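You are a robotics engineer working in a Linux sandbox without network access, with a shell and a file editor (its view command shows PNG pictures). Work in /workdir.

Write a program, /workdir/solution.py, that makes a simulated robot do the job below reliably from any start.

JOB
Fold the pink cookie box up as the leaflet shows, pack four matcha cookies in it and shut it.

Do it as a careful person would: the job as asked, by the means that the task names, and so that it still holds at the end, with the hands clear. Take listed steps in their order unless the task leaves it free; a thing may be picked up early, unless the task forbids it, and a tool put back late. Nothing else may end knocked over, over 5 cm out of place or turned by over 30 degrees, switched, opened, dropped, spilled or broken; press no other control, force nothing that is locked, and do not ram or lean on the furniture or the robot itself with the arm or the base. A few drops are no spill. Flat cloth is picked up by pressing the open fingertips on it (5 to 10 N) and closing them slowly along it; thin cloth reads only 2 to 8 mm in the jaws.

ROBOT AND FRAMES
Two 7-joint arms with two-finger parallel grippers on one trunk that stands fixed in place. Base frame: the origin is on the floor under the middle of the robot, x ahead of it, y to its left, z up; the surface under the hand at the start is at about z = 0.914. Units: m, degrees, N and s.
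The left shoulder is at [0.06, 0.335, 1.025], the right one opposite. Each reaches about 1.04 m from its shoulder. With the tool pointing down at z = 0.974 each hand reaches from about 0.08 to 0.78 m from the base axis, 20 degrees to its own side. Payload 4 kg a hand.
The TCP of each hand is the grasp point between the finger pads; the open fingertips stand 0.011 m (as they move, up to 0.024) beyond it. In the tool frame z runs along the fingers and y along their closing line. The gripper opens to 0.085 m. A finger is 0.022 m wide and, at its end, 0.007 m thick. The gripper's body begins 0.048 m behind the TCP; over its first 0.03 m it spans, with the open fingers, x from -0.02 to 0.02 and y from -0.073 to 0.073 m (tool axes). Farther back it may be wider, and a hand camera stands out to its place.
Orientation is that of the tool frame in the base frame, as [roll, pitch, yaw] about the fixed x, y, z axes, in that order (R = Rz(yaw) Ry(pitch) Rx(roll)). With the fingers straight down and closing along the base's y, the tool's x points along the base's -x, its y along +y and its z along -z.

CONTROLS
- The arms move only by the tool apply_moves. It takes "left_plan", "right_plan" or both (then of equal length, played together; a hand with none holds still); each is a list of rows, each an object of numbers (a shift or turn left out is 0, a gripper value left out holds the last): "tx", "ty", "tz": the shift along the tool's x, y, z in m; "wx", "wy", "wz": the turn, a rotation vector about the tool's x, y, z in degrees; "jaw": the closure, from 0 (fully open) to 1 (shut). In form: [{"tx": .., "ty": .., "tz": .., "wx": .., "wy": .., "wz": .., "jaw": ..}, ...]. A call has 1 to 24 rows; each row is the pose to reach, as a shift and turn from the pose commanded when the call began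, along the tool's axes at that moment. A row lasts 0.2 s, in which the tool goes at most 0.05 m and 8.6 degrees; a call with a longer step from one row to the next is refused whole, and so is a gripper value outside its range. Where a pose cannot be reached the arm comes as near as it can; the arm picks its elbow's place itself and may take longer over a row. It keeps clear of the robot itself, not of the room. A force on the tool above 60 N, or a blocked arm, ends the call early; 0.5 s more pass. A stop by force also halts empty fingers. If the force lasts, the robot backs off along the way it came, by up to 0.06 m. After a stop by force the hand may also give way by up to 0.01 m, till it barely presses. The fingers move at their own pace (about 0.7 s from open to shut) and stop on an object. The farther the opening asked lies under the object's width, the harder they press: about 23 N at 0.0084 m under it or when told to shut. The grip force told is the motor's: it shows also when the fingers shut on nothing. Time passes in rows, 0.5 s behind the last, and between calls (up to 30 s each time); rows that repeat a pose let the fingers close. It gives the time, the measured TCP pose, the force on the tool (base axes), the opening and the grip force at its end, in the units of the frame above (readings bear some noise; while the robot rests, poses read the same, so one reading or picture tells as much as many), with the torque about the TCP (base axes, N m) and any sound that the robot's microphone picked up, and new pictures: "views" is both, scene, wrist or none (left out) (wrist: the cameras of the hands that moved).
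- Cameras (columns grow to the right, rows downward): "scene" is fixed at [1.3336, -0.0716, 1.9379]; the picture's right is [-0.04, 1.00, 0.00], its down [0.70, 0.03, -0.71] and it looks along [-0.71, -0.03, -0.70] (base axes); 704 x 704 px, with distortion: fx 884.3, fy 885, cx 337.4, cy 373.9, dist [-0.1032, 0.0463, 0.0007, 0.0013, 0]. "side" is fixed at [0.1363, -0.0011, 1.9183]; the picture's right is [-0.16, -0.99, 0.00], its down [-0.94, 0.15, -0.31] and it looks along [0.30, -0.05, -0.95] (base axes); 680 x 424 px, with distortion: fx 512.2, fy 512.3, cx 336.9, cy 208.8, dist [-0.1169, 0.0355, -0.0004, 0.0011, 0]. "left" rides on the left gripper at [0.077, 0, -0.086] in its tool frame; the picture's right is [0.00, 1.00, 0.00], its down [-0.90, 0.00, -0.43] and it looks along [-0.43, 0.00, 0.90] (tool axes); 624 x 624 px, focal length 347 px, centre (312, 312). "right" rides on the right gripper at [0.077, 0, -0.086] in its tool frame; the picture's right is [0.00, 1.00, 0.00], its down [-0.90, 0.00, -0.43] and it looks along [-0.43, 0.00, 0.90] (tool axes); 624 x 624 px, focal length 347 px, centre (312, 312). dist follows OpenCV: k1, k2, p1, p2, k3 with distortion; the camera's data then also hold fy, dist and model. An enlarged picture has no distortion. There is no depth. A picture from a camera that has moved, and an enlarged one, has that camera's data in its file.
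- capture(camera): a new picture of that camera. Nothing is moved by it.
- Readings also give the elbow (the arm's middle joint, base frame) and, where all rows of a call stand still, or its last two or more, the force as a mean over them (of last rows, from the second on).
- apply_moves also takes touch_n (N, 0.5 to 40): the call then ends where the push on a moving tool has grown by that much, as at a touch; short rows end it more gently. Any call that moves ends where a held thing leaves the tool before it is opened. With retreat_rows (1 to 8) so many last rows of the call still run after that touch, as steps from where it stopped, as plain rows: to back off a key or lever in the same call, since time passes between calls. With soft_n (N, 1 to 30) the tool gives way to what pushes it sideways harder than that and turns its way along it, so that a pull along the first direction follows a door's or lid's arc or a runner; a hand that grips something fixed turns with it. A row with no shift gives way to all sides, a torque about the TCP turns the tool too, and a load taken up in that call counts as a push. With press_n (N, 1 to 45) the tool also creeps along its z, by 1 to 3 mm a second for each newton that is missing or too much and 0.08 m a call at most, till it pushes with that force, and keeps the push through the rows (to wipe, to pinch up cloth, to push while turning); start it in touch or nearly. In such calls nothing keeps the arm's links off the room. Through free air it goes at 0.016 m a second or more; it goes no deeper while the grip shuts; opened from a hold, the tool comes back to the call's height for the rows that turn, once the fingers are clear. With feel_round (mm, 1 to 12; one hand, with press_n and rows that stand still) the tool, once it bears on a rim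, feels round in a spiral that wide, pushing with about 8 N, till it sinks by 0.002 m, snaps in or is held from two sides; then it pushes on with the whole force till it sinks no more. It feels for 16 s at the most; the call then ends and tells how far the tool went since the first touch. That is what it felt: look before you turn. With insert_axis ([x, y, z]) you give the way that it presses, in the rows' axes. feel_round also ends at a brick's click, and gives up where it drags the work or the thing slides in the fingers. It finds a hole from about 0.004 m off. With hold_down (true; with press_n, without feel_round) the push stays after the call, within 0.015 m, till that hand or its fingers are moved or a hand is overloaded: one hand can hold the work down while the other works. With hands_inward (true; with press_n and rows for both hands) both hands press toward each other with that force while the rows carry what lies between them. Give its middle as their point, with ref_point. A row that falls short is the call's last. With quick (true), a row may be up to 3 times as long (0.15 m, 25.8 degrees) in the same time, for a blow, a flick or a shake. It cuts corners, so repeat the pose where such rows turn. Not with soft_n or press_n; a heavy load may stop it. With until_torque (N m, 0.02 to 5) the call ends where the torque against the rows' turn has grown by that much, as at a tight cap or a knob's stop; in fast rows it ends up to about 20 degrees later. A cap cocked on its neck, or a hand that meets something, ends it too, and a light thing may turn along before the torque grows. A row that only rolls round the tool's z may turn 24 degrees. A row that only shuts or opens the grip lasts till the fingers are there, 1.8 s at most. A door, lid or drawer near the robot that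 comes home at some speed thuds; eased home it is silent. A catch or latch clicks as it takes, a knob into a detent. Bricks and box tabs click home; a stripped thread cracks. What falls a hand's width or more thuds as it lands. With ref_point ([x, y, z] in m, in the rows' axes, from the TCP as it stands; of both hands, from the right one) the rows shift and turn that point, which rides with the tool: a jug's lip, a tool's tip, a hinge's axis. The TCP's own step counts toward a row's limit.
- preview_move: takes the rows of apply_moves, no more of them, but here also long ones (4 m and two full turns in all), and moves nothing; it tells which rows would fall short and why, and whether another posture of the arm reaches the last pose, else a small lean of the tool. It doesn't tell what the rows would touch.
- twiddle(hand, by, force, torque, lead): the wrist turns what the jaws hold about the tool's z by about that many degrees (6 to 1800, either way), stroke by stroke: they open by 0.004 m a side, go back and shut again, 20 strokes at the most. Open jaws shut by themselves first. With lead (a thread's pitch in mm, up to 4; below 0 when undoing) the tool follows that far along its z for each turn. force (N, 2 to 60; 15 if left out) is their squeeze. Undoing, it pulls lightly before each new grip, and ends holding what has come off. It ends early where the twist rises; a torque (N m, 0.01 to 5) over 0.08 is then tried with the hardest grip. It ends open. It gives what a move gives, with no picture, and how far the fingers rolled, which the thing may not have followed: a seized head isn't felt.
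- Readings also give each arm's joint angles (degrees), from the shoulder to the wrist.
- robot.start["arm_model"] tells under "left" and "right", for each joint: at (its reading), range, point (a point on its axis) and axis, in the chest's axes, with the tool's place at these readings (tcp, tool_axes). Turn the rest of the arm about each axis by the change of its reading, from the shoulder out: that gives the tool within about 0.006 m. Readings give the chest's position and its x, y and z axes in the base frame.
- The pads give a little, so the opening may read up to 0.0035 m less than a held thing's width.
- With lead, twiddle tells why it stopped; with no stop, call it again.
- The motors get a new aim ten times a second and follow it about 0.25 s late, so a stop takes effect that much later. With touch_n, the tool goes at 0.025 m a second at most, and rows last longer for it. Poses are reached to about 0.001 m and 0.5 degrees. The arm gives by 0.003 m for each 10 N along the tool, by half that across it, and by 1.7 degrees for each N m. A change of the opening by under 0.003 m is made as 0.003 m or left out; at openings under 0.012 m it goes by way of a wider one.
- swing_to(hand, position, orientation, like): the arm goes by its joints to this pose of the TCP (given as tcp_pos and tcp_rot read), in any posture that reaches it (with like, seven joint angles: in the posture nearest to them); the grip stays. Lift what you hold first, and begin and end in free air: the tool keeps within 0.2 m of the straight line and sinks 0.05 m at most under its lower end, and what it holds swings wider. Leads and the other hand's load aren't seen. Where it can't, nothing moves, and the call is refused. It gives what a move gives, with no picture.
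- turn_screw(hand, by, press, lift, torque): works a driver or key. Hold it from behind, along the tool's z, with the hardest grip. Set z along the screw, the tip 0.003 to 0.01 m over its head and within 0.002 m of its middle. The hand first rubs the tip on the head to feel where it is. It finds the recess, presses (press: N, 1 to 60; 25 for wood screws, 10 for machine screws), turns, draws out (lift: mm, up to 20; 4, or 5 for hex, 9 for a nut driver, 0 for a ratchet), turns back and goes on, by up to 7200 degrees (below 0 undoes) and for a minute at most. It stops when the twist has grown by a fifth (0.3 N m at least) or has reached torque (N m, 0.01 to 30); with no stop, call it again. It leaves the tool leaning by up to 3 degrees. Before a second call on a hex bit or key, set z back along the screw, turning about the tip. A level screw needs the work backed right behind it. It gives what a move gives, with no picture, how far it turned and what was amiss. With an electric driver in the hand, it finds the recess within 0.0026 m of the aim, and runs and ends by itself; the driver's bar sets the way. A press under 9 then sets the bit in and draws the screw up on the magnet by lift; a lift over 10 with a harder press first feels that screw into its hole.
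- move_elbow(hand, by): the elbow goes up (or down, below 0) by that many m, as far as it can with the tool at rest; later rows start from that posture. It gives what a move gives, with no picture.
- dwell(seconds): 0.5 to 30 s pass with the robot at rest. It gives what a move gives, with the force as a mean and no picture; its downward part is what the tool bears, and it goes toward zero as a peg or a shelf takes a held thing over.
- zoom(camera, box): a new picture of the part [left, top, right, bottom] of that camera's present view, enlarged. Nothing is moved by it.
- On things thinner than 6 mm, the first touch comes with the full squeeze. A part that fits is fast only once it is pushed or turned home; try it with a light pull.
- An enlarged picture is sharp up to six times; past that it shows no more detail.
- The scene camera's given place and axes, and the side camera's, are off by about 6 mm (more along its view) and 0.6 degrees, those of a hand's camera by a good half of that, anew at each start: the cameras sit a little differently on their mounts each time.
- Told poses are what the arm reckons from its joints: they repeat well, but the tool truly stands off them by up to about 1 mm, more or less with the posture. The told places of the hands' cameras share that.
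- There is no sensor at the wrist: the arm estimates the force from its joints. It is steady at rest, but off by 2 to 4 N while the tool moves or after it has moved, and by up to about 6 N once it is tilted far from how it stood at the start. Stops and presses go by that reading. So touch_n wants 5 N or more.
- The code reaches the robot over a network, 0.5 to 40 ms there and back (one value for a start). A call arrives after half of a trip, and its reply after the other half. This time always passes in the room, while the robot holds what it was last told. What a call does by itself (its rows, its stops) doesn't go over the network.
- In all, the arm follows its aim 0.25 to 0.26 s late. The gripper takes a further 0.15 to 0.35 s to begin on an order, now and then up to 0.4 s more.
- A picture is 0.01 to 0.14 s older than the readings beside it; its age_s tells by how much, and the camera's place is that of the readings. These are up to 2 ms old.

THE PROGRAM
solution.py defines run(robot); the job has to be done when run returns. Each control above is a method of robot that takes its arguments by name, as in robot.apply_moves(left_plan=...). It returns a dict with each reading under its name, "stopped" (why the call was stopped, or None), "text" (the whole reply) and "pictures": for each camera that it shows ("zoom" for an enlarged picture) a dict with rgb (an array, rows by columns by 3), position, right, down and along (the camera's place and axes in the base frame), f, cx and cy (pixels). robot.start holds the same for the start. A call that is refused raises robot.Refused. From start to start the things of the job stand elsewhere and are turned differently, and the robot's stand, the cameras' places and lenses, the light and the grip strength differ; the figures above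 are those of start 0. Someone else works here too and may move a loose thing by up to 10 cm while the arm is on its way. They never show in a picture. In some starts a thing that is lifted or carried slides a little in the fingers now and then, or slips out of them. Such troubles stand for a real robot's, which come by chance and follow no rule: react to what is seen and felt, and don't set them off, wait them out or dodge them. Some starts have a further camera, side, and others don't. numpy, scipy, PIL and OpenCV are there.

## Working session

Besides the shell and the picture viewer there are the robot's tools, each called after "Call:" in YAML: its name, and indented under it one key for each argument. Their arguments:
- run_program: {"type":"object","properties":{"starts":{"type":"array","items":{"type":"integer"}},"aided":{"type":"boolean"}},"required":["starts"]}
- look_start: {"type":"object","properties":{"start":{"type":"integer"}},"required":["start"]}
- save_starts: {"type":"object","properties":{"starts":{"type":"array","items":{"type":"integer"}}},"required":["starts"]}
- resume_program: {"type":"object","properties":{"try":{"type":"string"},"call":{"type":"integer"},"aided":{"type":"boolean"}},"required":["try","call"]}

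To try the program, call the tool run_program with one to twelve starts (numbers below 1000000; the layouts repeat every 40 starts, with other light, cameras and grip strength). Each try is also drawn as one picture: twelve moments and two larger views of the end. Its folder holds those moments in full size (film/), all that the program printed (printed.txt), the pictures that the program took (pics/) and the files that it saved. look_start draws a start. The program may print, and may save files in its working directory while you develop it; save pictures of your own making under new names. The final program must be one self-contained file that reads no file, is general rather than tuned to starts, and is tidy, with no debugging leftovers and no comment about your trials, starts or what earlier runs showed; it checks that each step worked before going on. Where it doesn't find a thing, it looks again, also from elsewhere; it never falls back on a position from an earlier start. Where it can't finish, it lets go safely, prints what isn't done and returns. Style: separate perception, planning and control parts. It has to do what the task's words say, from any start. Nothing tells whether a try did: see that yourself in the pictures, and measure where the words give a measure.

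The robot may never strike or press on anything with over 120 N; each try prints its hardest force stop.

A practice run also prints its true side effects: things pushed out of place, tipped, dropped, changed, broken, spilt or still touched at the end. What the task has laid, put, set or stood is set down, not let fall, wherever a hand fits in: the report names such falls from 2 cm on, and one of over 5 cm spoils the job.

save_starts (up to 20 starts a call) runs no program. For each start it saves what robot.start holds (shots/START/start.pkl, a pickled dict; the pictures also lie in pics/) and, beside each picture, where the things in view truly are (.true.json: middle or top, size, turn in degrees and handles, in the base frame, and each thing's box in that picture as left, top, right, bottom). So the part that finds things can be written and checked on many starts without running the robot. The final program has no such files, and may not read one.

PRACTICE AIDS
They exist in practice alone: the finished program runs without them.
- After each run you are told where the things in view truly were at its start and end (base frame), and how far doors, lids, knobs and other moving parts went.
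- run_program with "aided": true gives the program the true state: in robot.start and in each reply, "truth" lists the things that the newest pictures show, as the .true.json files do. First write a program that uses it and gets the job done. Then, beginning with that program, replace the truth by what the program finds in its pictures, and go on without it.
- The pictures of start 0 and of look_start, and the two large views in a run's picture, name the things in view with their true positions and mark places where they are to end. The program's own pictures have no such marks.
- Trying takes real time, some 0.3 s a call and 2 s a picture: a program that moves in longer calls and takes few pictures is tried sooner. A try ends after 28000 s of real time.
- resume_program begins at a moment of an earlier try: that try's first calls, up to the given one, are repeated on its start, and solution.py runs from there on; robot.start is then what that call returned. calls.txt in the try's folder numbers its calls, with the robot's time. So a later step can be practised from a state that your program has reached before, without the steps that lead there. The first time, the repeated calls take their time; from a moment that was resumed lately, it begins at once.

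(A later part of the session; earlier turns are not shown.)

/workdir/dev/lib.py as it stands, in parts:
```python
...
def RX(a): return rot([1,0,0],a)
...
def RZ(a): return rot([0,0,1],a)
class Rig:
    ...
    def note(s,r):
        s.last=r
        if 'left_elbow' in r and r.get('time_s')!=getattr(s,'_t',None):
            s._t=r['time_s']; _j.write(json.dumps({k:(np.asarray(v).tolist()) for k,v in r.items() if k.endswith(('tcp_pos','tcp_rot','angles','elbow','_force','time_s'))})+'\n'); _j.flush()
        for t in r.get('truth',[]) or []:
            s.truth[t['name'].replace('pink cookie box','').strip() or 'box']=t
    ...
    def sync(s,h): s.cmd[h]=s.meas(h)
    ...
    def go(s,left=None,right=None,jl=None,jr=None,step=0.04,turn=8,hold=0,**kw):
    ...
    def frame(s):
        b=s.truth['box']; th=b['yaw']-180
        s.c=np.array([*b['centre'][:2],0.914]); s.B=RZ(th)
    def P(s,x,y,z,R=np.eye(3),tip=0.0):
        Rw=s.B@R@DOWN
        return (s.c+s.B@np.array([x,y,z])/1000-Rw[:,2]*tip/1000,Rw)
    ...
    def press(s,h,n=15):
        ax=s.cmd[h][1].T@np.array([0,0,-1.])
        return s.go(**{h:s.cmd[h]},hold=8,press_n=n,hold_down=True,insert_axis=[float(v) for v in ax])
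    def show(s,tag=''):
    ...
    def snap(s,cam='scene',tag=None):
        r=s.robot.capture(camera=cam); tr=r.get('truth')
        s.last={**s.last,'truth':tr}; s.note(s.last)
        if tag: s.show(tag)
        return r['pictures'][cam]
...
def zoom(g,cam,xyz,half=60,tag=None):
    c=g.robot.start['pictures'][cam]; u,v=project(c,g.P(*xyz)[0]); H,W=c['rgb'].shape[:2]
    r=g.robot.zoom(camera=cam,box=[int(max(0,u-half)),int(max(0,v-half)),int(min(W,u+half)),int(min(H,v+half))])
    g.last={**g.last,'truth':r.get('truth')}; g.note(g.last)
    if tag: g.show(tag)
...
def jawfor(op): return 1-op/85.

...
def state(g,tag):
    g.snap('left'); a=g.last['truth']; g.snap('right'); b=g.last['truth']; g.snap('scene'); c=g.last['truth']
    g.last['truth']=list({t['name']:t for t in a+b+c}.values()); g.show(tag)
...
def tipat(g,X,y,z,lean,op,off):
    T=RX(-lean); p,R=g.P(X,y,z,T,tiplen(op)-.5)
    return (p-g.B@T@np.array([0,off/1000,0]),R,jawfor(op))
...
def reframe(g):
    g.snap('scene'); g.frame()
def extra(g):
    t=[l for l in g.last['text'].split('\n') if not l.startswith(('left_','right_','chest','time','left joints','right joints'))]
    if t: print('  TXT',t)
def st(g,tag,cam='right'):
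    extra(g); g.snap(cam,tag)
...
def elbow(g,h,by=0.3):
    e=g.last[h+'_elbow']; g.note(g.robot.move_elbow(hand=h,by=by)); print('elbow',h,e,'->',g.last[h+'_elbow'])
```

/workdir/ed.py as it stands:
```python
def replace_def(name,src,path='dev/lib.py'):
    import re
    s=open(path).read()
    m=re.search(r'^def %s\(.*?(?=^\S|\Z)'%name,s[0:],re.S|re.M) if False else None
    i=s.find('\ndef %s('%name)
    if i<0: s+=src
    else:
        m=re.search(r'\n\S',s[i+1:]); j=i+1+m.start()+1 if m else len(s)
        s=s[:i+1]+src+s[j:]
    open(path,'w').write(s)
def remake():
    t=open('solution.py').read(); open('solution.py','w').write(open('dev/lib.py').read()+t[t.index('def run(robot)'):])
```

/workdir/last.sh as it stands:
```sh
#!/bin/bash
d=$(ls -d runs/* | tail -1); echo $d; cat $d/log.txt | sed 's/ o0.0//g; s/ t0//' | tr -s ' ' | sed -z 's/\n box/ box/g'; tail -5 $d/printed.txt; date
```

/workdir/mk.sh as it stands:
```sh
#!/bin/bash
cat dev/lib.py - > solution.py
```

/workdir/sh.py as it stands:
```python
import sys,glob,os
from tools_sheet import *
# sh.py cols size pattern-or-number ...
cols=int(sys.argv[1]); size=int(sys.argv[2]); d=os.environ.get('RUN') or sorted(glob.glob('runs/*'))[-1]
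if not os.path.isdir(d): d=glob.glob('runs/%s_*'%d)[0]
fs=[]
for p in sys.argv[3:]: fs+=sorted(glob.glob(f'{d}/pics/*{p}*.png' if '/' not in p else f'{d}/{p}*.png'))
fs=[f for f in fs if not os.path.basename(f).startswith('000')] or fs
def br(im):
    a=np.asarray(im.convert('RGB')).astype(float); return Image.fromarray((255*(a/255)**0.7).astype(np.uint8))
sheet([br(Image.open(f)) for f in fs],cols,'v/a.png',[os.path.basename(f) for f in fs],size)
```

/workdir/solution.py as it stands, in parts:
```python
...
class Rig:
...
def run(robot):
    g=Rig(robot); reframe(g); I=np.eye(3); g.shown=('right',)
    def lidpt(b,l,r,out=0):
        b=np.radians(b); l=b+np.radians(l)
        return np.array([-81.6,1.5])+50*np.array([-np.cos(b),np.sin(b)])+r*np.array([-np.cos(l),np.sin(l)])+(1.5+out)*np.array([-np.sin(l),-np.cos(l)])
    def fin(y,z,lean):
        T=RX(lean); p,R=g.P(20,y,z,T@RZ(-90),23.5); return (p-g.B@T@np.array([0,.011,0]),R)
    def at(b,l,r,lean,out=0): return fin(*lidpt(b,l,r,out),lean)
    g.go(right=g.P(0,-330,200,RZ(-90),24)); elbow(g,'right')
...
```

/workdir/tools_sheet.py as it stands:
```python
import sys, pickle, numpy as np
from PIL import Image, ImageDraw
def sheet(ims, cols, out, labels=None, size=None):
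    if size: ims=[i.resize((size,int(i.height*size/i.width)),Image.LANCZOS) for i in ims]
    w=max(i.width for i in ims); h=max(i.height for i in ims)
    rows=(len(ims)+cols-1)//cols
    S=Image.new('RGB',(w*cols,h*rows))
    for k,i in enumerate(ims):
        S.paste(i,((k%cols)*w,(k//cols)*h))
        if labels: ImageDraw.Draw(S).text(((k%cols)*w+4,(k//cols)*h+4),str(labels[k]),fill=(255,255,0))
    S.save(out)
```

```bash
cd /workdir && sed -i "s/cat \$d\/log.txt | sed 's\/ o0.0\/\/g; s\/ t0\/\/'/cat \$d\/log.txt | sed \"s\/ o0.0\/\/g; s\/ t0\/\/; \$HIDE\"/" last.sh; export HIDE='s/lfe=.. //; s/rfe=.. //; s/fw=.. //; s/iw=.. //; s/wt=..//'; ./last.sh | head -70; tail -2 runs/026*/calls.txt; python3 sh.py 4 400 zoom scene
```

```text
runs/026_start8
elbow right [0.2571, -0.393, 1.392] -> [0.252, -0.3769, 1.3962]
elbow right [0.2871, -0.475, 1.3478] -> [0.2899, -0.461, 1.3518]
b90 t=368.3 R [ 19.7 -79.8 182.1] F[4.1 0.6 0. ] box[0 1 3] y-173 t1 lf=95 lid=8 llw=96 rbe=91 rlw=95 rs=90 
l30 t=369.9 R [ 20.1 -26.7 157.7] F[ 4.3 -0.1 0.6] box[0 1 2] y-173 lf=95 lid=28 llw=96 rbe=91 rlw=95 rs=90 
free t=373.4 R [ 20.4 -27.1 158.1] F[4.4 0.5 0.2] box[-11 87 2] y-165 bw=70 lbe=90 lf=95 lid=15 llw=96 rlw=95 rs=90 
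l45 t=374.9 R [ 20.7 -1.3 138.9] F[ 2.4 -0.6 0.6] box[-15 115 2] y-163 bw=69 lf=95 lid=14 llw=96 rlw=95 rs=90 
l60 t=376.5 R [ 20.4 19.9 113. ] F[ 2. -0. 0.4] box[-23 142 3] y-161 t1 bw=64 lbe=90 lf=95 lid=13 llw=96 rbe=88 rlw=95 rs=90 
l70 t=377.8 R [20.3 28.8 94. ] F[ 2. -1. 0.1] box[-26 149 2] y-160 bw=64 lbe=90 lf=95 lid=14 llw=96 rbe=88 rlw=95 rs=90 
l80 t=379.0 R [20.7 34.7 72.7] F[ 2. -0.3 0.7] box[-26 150 1] y-161 bw=66 lbe=90 lf=97 lid=14 llw=96 rbe=88 rlw=95 rs=90 
l90 t=380.1 R [20.4 38.2 55.1] F[ 0.6 -1. 6.1] box[-26 150 1] y-161 bw=61 lbe=90 lf=125 lid=28 llw=96 ls=88 rbe=88 rlw=95 rs=90 
push t=380.9 R [21.4 36.2 52.4] F[ 0. -3.2 8.2] box[-26 150 1] y-161 bw=56 lbe=90 lf=125 lid=34 llw=96 ls=88 rbe=88 rlw=95 rs=90 
                                                                ~~~~^^^^^^^^^^^^^^^^^^^^^^^^
  File "solution.py", line 101, in zoom
    c=g.robot.start['pictures'][cam]; u,v=project(c,g.P(*xyz)[0]); H,W=c['rgb'].shape[:2]
      ~~~~~~~~~~~~~~~~~~~~~~~~~^^^^^
KeyError: 'scene'
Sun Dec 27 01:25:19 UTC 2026
276 380.9 s capture
277 381.0 s capture
```

```bash
cd /workdir && python3 - <<'EOF'
from ed import *
s=open('dev/lib.py').read()
s=s.replace("c=g.robot.start['pictures'][cam]; u,v","c=g.snap(cam); u,v")
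s+='''def lidpt(b,l,r,out=0):
    b=np.radians(b); l=b+np.radians(l)
    return np.array([-81.6,1.5])+50*np.array([-np.cos(b),np.sin(b)])+r*np.array([-np.cos(l),np.sin(l)])+(1.5+out)*np.array([-np.sin(l),-np.cos(l)])
def fin(g,y,z,lean,X=0):
    T=RX(lean); p,R=g.P(X,y,z,T@RZ(-90),23.5); return (p-g.B@T@np.array([0,.011,0]),R)
'''
open('dev/lib.py','w').write(s)
EOF
./mk.sh <<'EOF'
def run(robot):
    g=Rig(robot); reframe(g); I=np.eye(3); g.shown=('right',)
    def at(b,l,r,lean,out=0): return fin(g,*lidpt(b,l,r,out),lean)
    g.go(jl=jawfor(30),hold=4); p,R=g.cmd['left']; g.go(left=(p-R[:,2]*.08,R)); reframe(g)
    g.go(left=tipat(g,0,100,80,35,0,-7)); g.go(left=[tipat(g,0,90,38,35,0,-7),tipat(g,0,83.6,38,35,0,-7)],step=.01)
    g.go(right=g.P(0,-330,200,RZ(-90),24)); elbow(g,'right')
    g.go(right=fin(g,-310,150,35)); elbow(g,'right')
    g.go(right=fin(g,-300,65,35)); g.go(right=at(22,0,140,40,3))
    g.go(right=[at(b,5,138,40) for b in range(25,92,5)],step=.015); state(g,'b90')
    g.go(right=[at(90,l,130,40) for l in (10,20,30)],step=.015); state(g,'l30')
    for l in (45,60,70,80,90):
        g.go(right=at(90,l,130,40-(l-30)/2),step=.008); state(g,'l%d'%l)
    g.go(right=at(90,90,130,10,-5),step=.008); state(g,'push'); zoom(g,'scene',(0,0,30),110)
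    g.go(right=at(90,90,130,10,15),step=.008); state(g,'r15')
    g.go(right=at(90,90,130,10,120),step=.02); state(g,'rel'); zoom(g,'scene',(0,0,30),110)
EOF
```

```text
(no output)
```

Call:
resume_program:
  try: "025_start8"
  call: 232
  aided: true

```text
start 8: the program ran to its end; ended at 389 s after 57 calls; force stops 1, the hardest at 71 N; side effects: none; picture: runs/027_start8/film.png
truly, at the start (base frame, m): pink cookie box middle [0.527, -0.097, 0.915], turned -173.0 degrees; matcha cookie middle [0.478, 0.173, 0.923], turned 11.0 degrees; pink cookie box inside top [0.527, -0.099, 0.917], turned -173.0 degrees; matcha cookie middle [0.656, 0.108, 0.923], turned 101.0 degrees; matcha cookie middle [0.575, 0.214, 0.923], turned 64.0 degrees; matcha cookie middle [0.464, 0.263, 0.923], turned -75.0 degrees; pink cookie box right side middle [0.426, -0.109, 0.915], turned to -0.0 degrees (shut 90.0, open 0.0); pink cookie box right back ear middle [0.438, -0.215, 0.915], turned to 0.0 degrees (shut 90.0, open 0.0); pink cookie box right front ear middle [0.414, -0.002, 0.915], turned to -0.0 degrees (shut 90.0, open 0.0); pink cookie box back wall middle [0.539, -0.203, 0.915], turned to -0.0 degrees (shut 90.0, open 0.0); pink cookie box front wall middle [0.515, 0.009, 0.915], turned to -0.0 degrees (shut 90.0, open 0.0); pink cookie box wall top middle [0.512, 0.037, 0.915], turned to -0.0 degrees (shut 90.0, open 0.0); pink cookie box left side middle [0.628, -0.086, 0.915], turned to -0.0 degrees (shut 90.0, open 0.0); pink cookie box inner wall middle [0.508, 0.065, 0.915], turned to 0.0 degrees (shut 90.0, open 0.0); pink cookie box left back ear middle [0.64, -0.191, 0.915], turned to 0.0 degrees (shut 90.0, open 0.0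); pink cookie box right lid wing middle [0.461, -0.318, 0.915], turned to 0.0 degrees (shut 90.0, open 0.0)
truly, at the end (base frame, m): pink cookie box middle [0.518, -0.003, 0.915], turned -173.0 degrees; matcha cookie middle [0.478, 0.173, 0.923], turned 11.0 degrees; pink cookie box inside top [0.519, -0.004, 0.917], turned -173.0 degrees; matcha cookie middle [0.656, 0.108, 0.923], turned 101.0 degrees; matcha cookie middle [0.575, 0.214, 0.923], turned 64.0 degrees; matcha cookie middle [0.464, 0.263, 0.923], turned -75.0 degrees; pink cookie box wall top middle [0.509, 0.075, 0.965], turned to 93.9 degrees (shut 90.0, open 0.0); pink cookie box front wall middle [0.508, 0.079, 0.941], turned to 89.5 degrees (shut 90.0, open 0.0); pink cookie box inner wall middle [0.509, 0.072, 0.94], turned to 85.3 degrees (shut 90.0, open 0.0); pink cookie box right side middle [0.443, -0.012, 0.941], turned to 90.4 degrees (shut 90.0, open 0.0); pink cookie box left side middle [0.594, 0.007, 0.941], turned to 89.7 degrees (shut 90.0, open 0.0); pink cookie box lid flap middle [0.532, -0.107, 1.103], turned to 96.2 degrees (shut 90.0, open 0.0); pink cookie box right lid wing middle [0.461, -0.113, 1.033], turned to 95.2 degrees (shut 90.0, open 0.0); pink cookie box left lid wing middle [0.6, -0.095, 1.033], turned to 96.8 degrees (shut 90.0, open 0.0); pink cookie box lid middle [0.534, -0.123, 1.028], turned to 40.0 degrees (shut 90.0, open 0.0); pink cookie box right back ear middle [0.48, -0.086, 0.94], turned to 90.3 degrees (shut 90.0, open 0.0)
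truly, parts that move: pink cookie box right side turns from 90 (shut) to 0 (open) degrees: -0 at the start, -0 to 90.4 on the way, 90.4 at the end; pink cookie box right back ear turns from 90 (shut) to 0 (open) degrees: 0 at the start, 0 to 91 on the way, 90.3 at the end; pink cookie box right front ear turns from 90 (shut) to 0 (open) degrees: -0 at the start, -0 to 89.6 on the way, 89.6 at the end; pink cookie box back wall turns from 90 (shut) to 0 (open) degrees: -0 at the start, -0 to 90.8 on the way, 90.8 at the end; pink cookie box front wall turns from 90 (shut) to 0 (open) degrees: -0 at the start, -0 to 89.5 on the way, 89.5 at the end; pink cookie box wall top turns from 90 (shut) to 0 (open) degrees: -0 at the start, -0 to 95.2 on the way, 93.9 at the end; pink cookie box left side turns from 90 (shut) to 0 (open) degrees: -0 at the start, -0 to 89.7 on the way, 89.7 at the end; pink cookie box inner wall turns from 90 (shut) to 0 (open) degrees: 0 at the start, 0 to 97.6 on the way, 85.3 at the end
```

```bash
cd /workdir; export HIDE='s/lfe=.. //; s/rfe=.. //; s/fw=.. //; s/iw=.. //; s/wt=..//'; ./last.sh | head -70; tail -2 runs/027*/calls.txt; python3 sh.py 5 330 zoom left
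```

```text
runs/027_start8
elbow right [0.254, -0.393, 1.3931] -> [0.2501, -0.3742, 1.3982]
elbow right [0.268, -0.4761, 1.3601] -> [0.2739, -0.4501, 1.3671]
b90 t=376.5 R [ -0. -79.9 181.9] F[2.8 0.5 1. ] box[ 1 -2 5] y-173 t2 bw=85 lf=95 lid=8 llw=96 ls=88 rlw=95 rs=90 
l30 t=378.1 R [ 0. -26.5 158. ] F[2.9 0.8 0.8] box[1 0 2] y-173 bw=90 lf=95 lid=28 llw=96 ls=88 rlw=95 rs=90 
l45 t=379.6 R [ 0.5 -0.5 138.7] F[ 3.1 -0.1 0.1] box[1 0 2] y-173 t1 bw=90 lf=95 lid=43 llw=96 ls=88 rlw=95 rs=90 
l60 t=381.2 R [ 0.1 19.8 113.1] F[2.6 0.1 0.6] box[1 0 1] y-173 bw=90 lf=95 lid=59 llw=96 ls=88 rlw=95 rs=90 
l70 t=382.4 R [ 0.2 29.5 94. ] F[ 1.3 -0.2 1.3] box[1 0 1] y-173 bw=90 lf=95 lid=69 llw=96 ls=88 rlw=95 rs=90 
l80 t=383.6 R [ 0.4 32.7 84.1] F[-3.6 -7.4 15.9] box[1 0 1] y-173 bw=90 lf=95 lid=73 llw=96 ls=88 rlw=95 rs=90 
OFF right 33.0 1.8 ["right joints allow a turn about the tool's z of: [260.0, -150.0]"]
l90 t=384.7 R [ 0.5 33. 83.3] F[-10.5 -16.5 46.8] box[1 0 1] y-173 bw=90 lf=96 lid=74 llw=96 ls=89 rlw=95 rs=90 
STOP stopped in row 3 (right hand): the force on the tool passed its limit 
push t=385.7 R [ 1.2 32.8 83.9] F[ 0.1 -2.6 5.5] box[1 0 2] y-173 bw=90 lf=96 lid=74 llw=96 ls=89 rlw=95 rs=90 
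r15 t=386.9 R [ 2.3 33.2 83.5] F[ -5.6 -12.8 29.1] box[2 1 2] y-173 bw=90 lf=96 lid=74 llw=96 ls=89 rlw=95 rs=90 
rel t=388.8 R [ 0.4 38.5 169.3] F[ 1.2 -0.1 -0.7] box[1 0 1] y-173 lf=96 lid=40 llw=96 ls=89 rbe=90 rlw=95 rs=90 
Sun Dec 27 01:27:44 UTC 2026
288 388.9 s capture
289 388.9 s zoom
```

View /workdir/v/a.png

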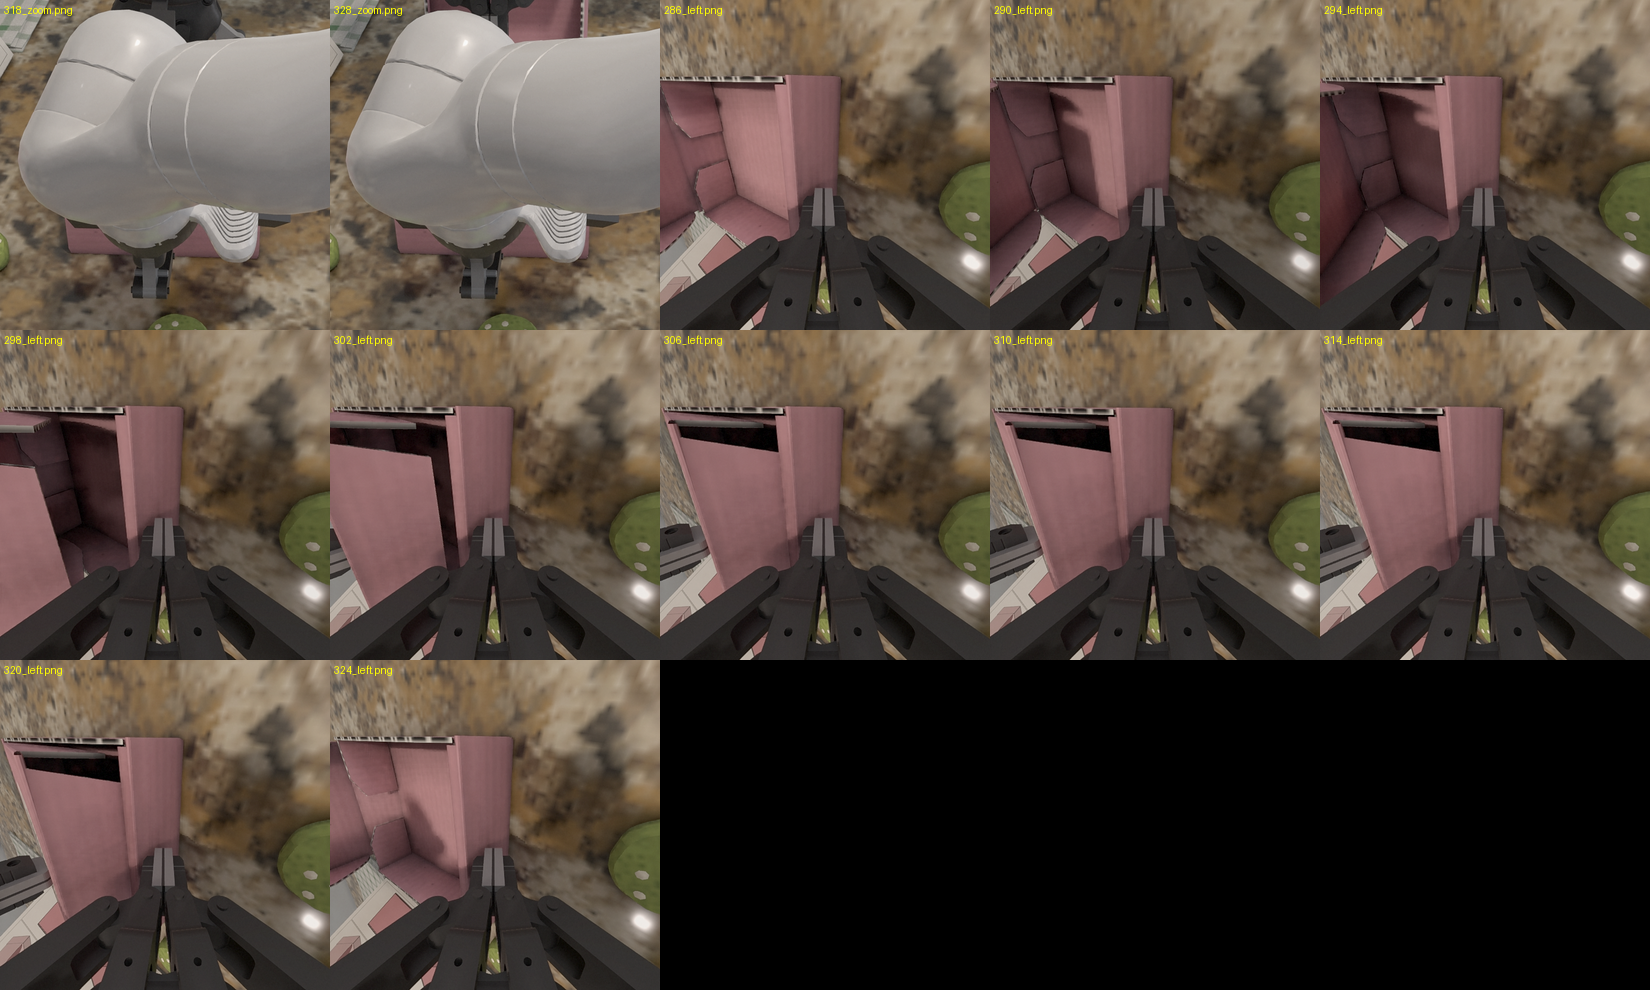

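```bash
cd /workdir && grep " 382\.4" runs/027*/calls.txt; ./mk.sh <<'EOF'
def run(robot):
    g=Rig(robot); reframe(g); I=np.eye(3); g.shown=('right','left')
    def at(b,l,r,lean,out=0): return fin(g,*lidpt(b,l,r,out),lean)
    g.go(left=[tipat(g,0,88,66,35,0,-7),tipat(g,0,69,66,35,0,-7)],step=.01); st(g,'nudge','left')
    g.go(right=at(90,77,130,17),step=.008); st(g,'l77','left')
    g.go(left=[tipat(g,0,88,66,35,0,-7),tipat(g,0,86,38,35,0,-7),tipat(g,0,83.6,38,35,0,-7)],step=.01)
    for l in (82,86,90):
        g.go(right=at(90,l,130,40-(l-30)/2),step=.008); st(g,'l%d'%l,'left')
    g.go(right=at(90,90,130,10,-5),step=.008); st(g,'push','left')
    g.go(right=at(90,90,130,10,-10),step=.008); st(g,'push','left')
    g.go(right=at(90,90,130,10,15),step=.008); st(g,'r15','left')
    g.go(right=at(90,90,130,10,120),step=.02); state(g,'rel')
    g.go(left=tipat(g,0,160,120,35,0,-7)); g.note(robot.dwell(seconds=10)); state(g,'end')
EOF
```

```text
262 382.4 s apply_moves
263 382.4 s capture
264 382.4 s capture
265 382.4 s capture
```

Call:
resume_program:
  try: "027_start8"
  call: 262
  aided: true

```text
start 8: the program ran to its end; ended at 406 s after 27 calls; force stops 0; side effects: none; picture: runs/028_start8/film.png
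truly, at the start (base frame, m): pink cookie box middle [0.527, -0.097, 0.915], turned -173.0 degrees; matcha cookie middle [0.478, 0.173, 0.923], turned 11.0 degrees; pink cookie box inside top [0.527, -0.099, 0.917], turned -173.0 degrees; matcha cookie middle [0.656, 0.108, 0.923], turned 101.0 degrees; matcha cookie middle [0.575, 0.214, 0.923], turned 64.0 degrees; matcha cookie middle [0.464, 0.263, 0.923], turned -75.0 degrees; pink cookie box right side middle [0.426, -0.109, 0.915], turned to -0.0 degrees (shut 90.0, open 0.0); pink cookie box right back ear middle [0.438, -0.215, 0.915], turned to 0.0 degrees (shut 90.0, open 0.0); pink cookie box right front ear middle [0.414, -0.002, 0.915], turned to -0.0 degrees (shut 90.0, open 0.0); pink cookie box back wall middle [0.539, -0.203, 0.915], turned to -0.0 degrees (shut 90.0, open 0.0); pink cookie box front wall middle [0.515, 0.009, 0.915], turned to -0.0 degrees (shut 90.0, open 0.0); pink cookie box wall top middle [0.512, 0.037, 0.915], turned to -0.0 degrees (shut 90.0, open 0.0); pink cookie box left side middle [0.628, -0.086, 0.915], turned to -0.0 degrees (shut 90.0, open 0.0); pink cookie box inner wall middle [0.508, 0.065, 0.915], turned to 0.0 degrees (shut 90.0, open 0.0); pink cookie box left back ear middle [0.64, -0.191, 0.915], turned to 0.0 degrees (shut 90.0, open 0.0); pink cookie box right lid wing middle [0.461, -0.318, 0.915], turned to 0.0 degrees (shut 90.0, open 0.0)
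truly, at the end (base frame, m): pink cookie box middle [0.518, -0.003, 0.915], turned -173.0 degrees; matcha cookie middle [0.478, 0.173, 0.923], turned 11.0 degrees; pink cookie box inside top [0.518, -0.005, 0.917], turned -173.0 degrees; matcha cookie middle [0.656, 0.108, 0.923], turned 101.0 degrees; matcha cookie middle [0.575, 0.214, 0.923], turned 64.0 degrees; matcha cookie middle [0.464, 0.263, 0.923], turned -75.0 degrees; pink cookie box lid flap middle [0.526, -0.067, 1.098], turned to 96.0 degrees (shut 90.0, open 0.0); pink cookie box wall top middle [0.508, 0.075, 0.966], turned to 81.6 degrees (shut 90.0, open 0.0); pink cookie box front wall middle [0.507, 0.078, 0.941], turned to 89.5 degrees (shut 90.0, open 0.0); pink cookie box inner wall middle [0.508, 0.071, 0.942], turned to 97.5 degrees (shut 90.0, open 0.0); pink cookie box lid middle [0.53, -0.102, 1.029], turned to 51.5 degrees (shut 90.0, open 0.0); pink cookie box left lid wing middle [0.597, -0.074, 1.028], turned to 96.7 degrees (shut 90.0, open 0.0); pink cookie box right lid wing middle [0.458, -0.091, 1.028], turned to 95.2 degrees (shut 90.0, open 0.0); pink cookie box left side middle [0.594, 0.006, 0.941], turned to 89.5 degrees (shut 90.0, open 0.0); pink cookie box right side middle [0.442, -0.013, 0.941], turned to 90.4 degrees (shut 90.0, open 0.0); pink cookie box left back ear middle [0.576, -0.075, 0.941], turned to 88.6 degrees (shut 90.0, open 0.0)
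truly, parts that move: pink cookie box right side turns from 90 (shut) to 0 (open) degrees: -0 at the start, -0 to 90.4 on the way, 90.4 at the end; pink cookie box right back ear turns from 90 (shut) to 0 (open) degrees: 0 at the start, 0 to 91 on the way, 89.7 at the end; pink cookie box right front ear turns from 90 (shut) to 0 (open) degrees: -0 at the start, -0 to 89.6 on the way, 89.6 at the end; pink cookie box back wall turns from 90 (shut) to 0 (open) degrees: -0 at the start, -0 to 90.5 on the way, 89.3 at the end; pink cookie box front wall turns from 90 (shut) to 0 (open) degrees: -0 at the start, -0 to 89.5 on the way, 89.5 at the end; pink cookie box wall top turns from 90 (shut) to 0 (open) degrees: -0 at the start, -0 to 81.6 on the way, 81.6 at the end; pink cookie box left side turns from 90 (shut) to 0 (open) degrees: -0 at the start, -0 to 89.5 on the way, 89.5 at the end; pink cookie box inner wall turns from 90 (shut) to 0 (open) degrees: 0 at the start, 0 to 97.6 on the way, 97.5 at the end
```

```bash
cd /workdir; export HIDE='s/lfe=.. //; s/rfe=.. //; s/fw=.. //; s/iw=.. //; s/wt=..//'; ./last.sh | head -70; tail -2 runs/028*/calls.txt
```

```text
runs/028_start8
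nudge t=384.1 R [-0.7 29.6 94.2] F[ 1.5 -0.2 1.5] L [ 0.3 74.3 61.4] F[2.1 0.7 0.2] box[0 0 1] y-173 lf=100 lid=69 llw=96 ls=88 rlw=95 rs=90 
l77 t=385.3 R [ 0.4 33.7 78.8] F[ 2.7 -0.7 1.7] L [ 0.2 74.7 61.3] F[ 2.2 1.7 -0.1] box[0 0 1] y-173 lf=103 lid=77 llw=96 ls=88 rlw=95 rs=90 
l82 t=387.9 R [-0.3 36.3 68. ] F[0.6 0.6 1.5] L [-0.2 89.4 32.9] F[ 0.9 -0.6 0.4] box[0 0 1] y-173 bw=90 lf=96 lid=82 llw=96 ls=88 rlw=95 rs=90 
l86 t=388.8 R [ 0.5 37.3 58.9] F[ 1. -0.4 0.4] L [-0.1 89.4 32.9] F[ 1. -0.7 0.4] box[0 0 1] y-173 bw=90 lf=96 lid=87 llw=96 ls=89 rlw=95 rs=90 
l90 t=389.8 R [ 0.5 37.8 50.6] F[ 0.5 -0.1 1.4] L [-0.2 89.4 32.9] F[ 1. -0.7 0.4] box[0 0 1] y-173 bw=90 lf=96 lid=91 llw=96 ls=89 rlw=95 rs=90 
push t=390.5 R [ 0.6 37.7 49.2] F[-0. -1. 6.3] L [-0.3 89.4 32.9] F[ 1. -0.7 0.5] box[0 0 1] y-173 bw=90 lf=96 lid=92 llw=96 ls=89 rlw=95 rs=90 
push t=391.2 R [ 0.7 37.7 48.9] F[-1.3 -1.9 13.4] L [-0.4 89.3 33. ] F[ 1. -0.7 0.4] box[0 0 1] y-173 bw=90 lf=96 lid=92 llw=96 ls=89 rlw=95 rs=90 
r15 t=392.6 R [ 0.4 38.2 65.8] F[ 1.5 -1.6 0.1] L [-0.2 89.4 32.9] F[ 1.1 -0.7 0.5] box[0 0 1] y-173 bw=89 lf=96 lid=84 llw=96 ls=89 rlw=95 rs=90 
rel t=394.3 R [ -0. 38. 170.] F[ 1.3 -0.1 -0.1] L [-0.1 89.4 32.8] F[ 1. -0.7 0.4] box[0 0 1] y-173 lf=96 lid=51 llw=96 ls=89 rbe=89 rlw=95 rs=90 
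end t=406.1 R [ -0.1 38.1 170.3] F[1.4 0.4 0.6] L [ -0.4 165.7 115.5] F[ 1.5 -0.4 -0.6] box[0 0 1] y-173 lbe=88 lf=96 lid=51 llw=96 ls=89 rlw=95 rs=90 
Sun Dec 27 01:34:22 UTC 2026
288 406.1 s capture
289 406.1 s capture
```

```bash
cd /workdir
./mk.sh <<'EOF'
def run(robot):
    g=Rig(robot); g.frame(); g.shown=('right',); h='right'
    LR=RX(-20)
    g.go(left=g.P(20,120,120,LR),right=[g.P(-140,-40,150),g.P(-140,-40,150,RZ(-90)),g.P(-140,-40,150,RZ(-180))],jr=1,jl=1)
    g.go(left=g.P(0,35,8,LR,24)); g.press('left',30); elbow(g,h)
    def trial(R,half,sx,N,top,step,z0=-.7):
        g.snap(h); g.frame(); L=126.5+half
        g.go(right=[g.P(sx*(L+5),-20,20,R,24),g.P(sx*(L+5),-20,4,R,24)]); g.go(right=[g.P(sx*(L+5),-20,z0,R,24),g.P(sx*(L-2),-20,z0,R,24)],step=.003); g.show('touch')
        p,Rw=g.cmd[h]; ax=[float(v) for v in Rw.T@g.B@[-sx,0,0]]
        n=int(top/step); rows=[(p,Rw)]*6+[(p+[0,0,top/1000*k/n],Rw) for k in range(1,n+1)]
        g.go(right=rows,press_n=N,insert_axis=ax); extra(g); g.snap(h,'N%d step%.1f'%(N,step))
        p,Rw=g.cmd[h]; g.go(right=(p+g.B@[sx*.02,0,0.005],Rw)); g.sync(h); g.snap(h,'rel')
    for N,step in ((9,1.5),(12,1.5),(15,1.5),(12,4)): trial(RZ(-180),11,-1,N,12,step)
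    g.go(right=g.P(-150,-40,100,RZ(-270),24))
    for N,step in ((9,1.5),(12,1.5),(15,1.5)): trial(RZ(-270),7,-1,N,12,step)
    trial(RZ(-270),7,-1,13,28,2)
EOF
```

```text
(no output)
```

Call:
run_program:
  starts: [8]
  aided: true

```text
start 8: the program ran to its end; ended at 68 s after 62 calls; force stops 0; side effects: cookie box is still touched; picture: runs/029_start8/film.png
truly, at the start (base frame, m): pink cookie box middle [0.527, -0.097, 0.915], turned -173.0 degrees; matcha cookie middle [0.478, 0.173, 0.923], turned 11.0 degrees; pink cookie box inside top [0.527, -0.099, 0.917], turned -173.0 degrees; matcha cookie middle [0.656, 0.108, 0.923], turned 101.0 degrees; matcha cookie middle [0.575, 0.214, 0.923], turned 64.0 degrees; matcha cookie middle [0.464, 0.263, 0.923], turned -75.0 degrees; pink cookie box right side middle [0.426, -0.109, 0.915], turned to -0.0 degrees (shut 90.0, open 0.0); pink cookie box right back ear middle [0.438, -0.215, 0.915], turned to 0.0 degrees (shut 90.0, open 0.0); pink cookie box right front ear middle [0.414, -0.002, 0.915], turned to -0.0 degrees (shut 90.0, open 0.0); pink cookie box back wall middle [0.539, -0.203, 0.915], turned to -0.0 degrees (shut 90.0, open 0.0); pink cookie box front wall middle [0.515, 0.009, 0.915], turned to -0.0 degrees (shut 90.0, open 0.0); pink cookie box wall top middle [0.512, 0.037, 0.915], turned to -0.0 degrees (shut 90.0, open 0.0); pink cookie box left side middle [0.628, -0.086, 0.915], turned to -0.0 degrees (shut 90.0, open 0.0); pink cookie box inner wall middle [0.508, 0.065, 0.915], turned to 0.0 degrees (shut 90.0, open 0.0); pink cookie box left back ear middle [0.64, -0.191, 0.915], turned to 0.0 degrees (shut 90.0, open 0.0); pink cookie box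 right lid wing middle [0.461, -0.318, 0.915], turned to 0.0 degrees (shut 90.0, open 0.0)
truly, at the end (base frame, m): pink cookie box middle [0.534, -0.099, 0.915], turned -171.0 degrees; matcha cookie middle [0.478, 0.173, 0.923], turned 11.0 degrees; pink cookie box inside top [0.534, -0.101, 0.917], turned -171.0 degrees; matcha cookie middle [0.656, 0.108, 0.923], turned 101.0 degrees; matcha cookie middle [0.575, 0.214, 0.923], turned 64.0 degrees; matcha cookie middle [0.464, 0.263, 0.923], turned -75.0 degrees; pink cookie box right side middle [0.434, -0.114, 0.92], turned to 9.7 degrees (shut 90.0, open 0.0); pink cookie box front wall middle [0.518, 0.007, 0.916], turned to 0.1 degrees (shut 90.0, open 0.0); pink cookie box wall top middle [0.514, 0.035, 0.916], turned to -0.0 degrees (shut 90.0, open 0.0); pink cookie box right back ear middle [0.45, -0.219, 0.92], turned to 0.1 degrees (shut 90.0, open 0.0); pink cookie box left side middle [0.635, -0.084, 0.916], turned to 0.0 degrees (shut 90.0, open 0.0); pink cookie box right front ear middle [0.418, -0.008, 0.92], turned to 0.0 degrees (shut 90.0, open 0.0); pink cookie box inner wall middle [0.51, 0.062, 0.916], turned to -0.0 degrees (shut 90.0, open 0.0); pink cookie box left front ear middle [0.619, 0.022, 0.916], turned to 0.0 degrees (shut 90.0, open 0.0); pink cookie box back wall middle [0.55, -0.205, 0.915], turned to 0.0 degrees (shut 90.0, open 0.0); pink cookie box left back ear middle [0.65, -0.189, 0.916], turned to 0.0 degrees (shut 90.0, open 0.0)
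truly, parts that move: pink cookie box right side turns from 90 (shut) to 0 (open) degrees: -0 at the start, -0 to 31.7 on the way, 9.7 at the end; pink cookie box right back ear turns from 90 (shut) to 0 (open) degrees: 0 at the start, 0 to 0.1 on the way, 0.1 at the end; pink cookie box right front ear turns from 90 (shut) to 0 (open) degrees: -0 at the start, -0 to -0 on the way, 0 at the end; pink cookie box back wall turns from 90 (shut) to 0 (open) degrees: -0 at the start, -0 to -0 on the way, 0 at the end; pink cookie box front wall turns from 90 (shut) to 0 (open) degrees: -0 at the start, -0 to 0.1 on the way, 0.1 at the end; pink cookie box wall top turns from 90 (shut) to 0 (open) degrees: -0 at the start, -0 to -0 on the way, -0 at the end; pink cookie box left side turns from 90 (shut) to 0 (open) degrees: -0 at the start, -0 to -0 on the way, 0 at the end; pink cookie box inner wall turns from 90 (shut) to 0 (open) degrees: 0 at the start, 0 to 0 on the way, -0 at the end
```

```bash
cd /workdir; export HIDE='s/lfe=.. //; s/rfe=.. //; s/fw=.. //; s/iw=.. //; s/wt=..//'; ./last.sh | head -70
```

```text
runs/029_start8
elbow right [0.1261, -0.3071, 1.44] -> [0.1261, -0.3071, 1.44]
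touch t=14.5 R [-137.4 -19.8 -0.2] F[-1.3 -0.4 1.4] box[ 0 -1 1] y-173
N9 step1.5 t=17.8 R [-135.3 -21. 8.6] F[-8.1 -2.5 -2.4] box[ 2 -1 1] y-173 rs=10
rel t=18.6 R [-149.1 -19.5 16.7] F[ 1.2 -0.4 -0.3] box[ 2 -1 1] y-173
touch t=21.0 R [-137.8 -20.1 -0.4] F[-2.7 -0.6 3.4] box[0 0 1] y-173
N12 step1.5 t=24.3 R [-135.1 -21.8 7.4] F[-10. -2.7 -1.4] box[2 0 1] y-173 rs=8
rel t=25.1 R [-147. -20.7 15.1] F[ 0.9 -1. -0.4] box[2 0 1] y-173
touch t=27.5 R [-137.7 -19.5 -0.4] F[-4.8 0.1 1.6] box[0 0 1] y-173
N15 step1.5 t=30.9 R [-134.9 -20.9 8.7] F[-13.7 -2.7 -0.8] box[ 1 -1 1] y-172 rs=10
rel t=31.6 R [-146.3 -19.9 16.2] F[ 1.2 -1.1 0.1] box[ 2 -1 1] y-172
touch t=34.1 R [-137.7 -19.3 -0.3] F[-4.3 1.3 4. ] box[0 0 1] y-172
N12 step4.0 t=36.4 R [-136.9 -19.8 8.4] F[-9.1 -0.4 -1.5] box[0 0 1] y-172 rs=9
rel t=37.1 R [-150.5 -20.3 15.6] F[ 0.1 -1.1 -0.6] box[0 0 1] y-172
touch t=42.9 R [-132.8 -19.3 -0.1] F[-1. 0.5 2.7] box[0 0 1] y-172
N9 step1.5 t=46.2 R [-130.5 -19.6 8.6] F[-9. 0.1 -1.4] box[0 0 1] y-172 rs=10
rel t=46.9 R [-145.7 -19.3 15.9] F[ 1.1 0.2 -0.3] box[0 0 1] y-172
touch t=49.4 R [-132.6 -20.1 -0.2] F[-2.1 -1.5 2.6] box[0 0 1] y-172
N12 step1.5 t=52.7 R [-130.4 -20. 8.9] F[-11.9 -1.3 -0.7] box[0 0 1] y-172 rs=10
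rel t=53.4 R [-143.4 -20.5 15.8] F[0.3 0.1 0.7] box[0 0 1] y-172
touch t=56.0 R [-132.3 -19.6 -0.4] F[-1.6 -0.4 0.9] box[0 0 1] y-172
N15 step1.5 t=59.3 R [-129.2 -20.1 9.1] F[-13.4 -1.1 -0.4] box[1 0 1] y-172 rs=10
rel t=60.1 R [-141.4 -19.6 16.1] F[ 1.5 -0.2 0.7] box[1 0 1] y-172
touch t=62.5 R [-132.4 -19.8 -0.4] F[-1.9 0.7 3. ] box[0 0 1] y-172
N13 step2.0 t=67.0 R [-123.8 -20.5 25.7] F[-8.1 -1. -0.2] box[0 0 1] y-171 rs=31
rel t=67.8 R [-138.4 -20.1 31.3] F[0. 0.1 0.2] box[0 0 1] y-171 rs=9
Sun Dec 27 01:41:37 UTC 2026
```

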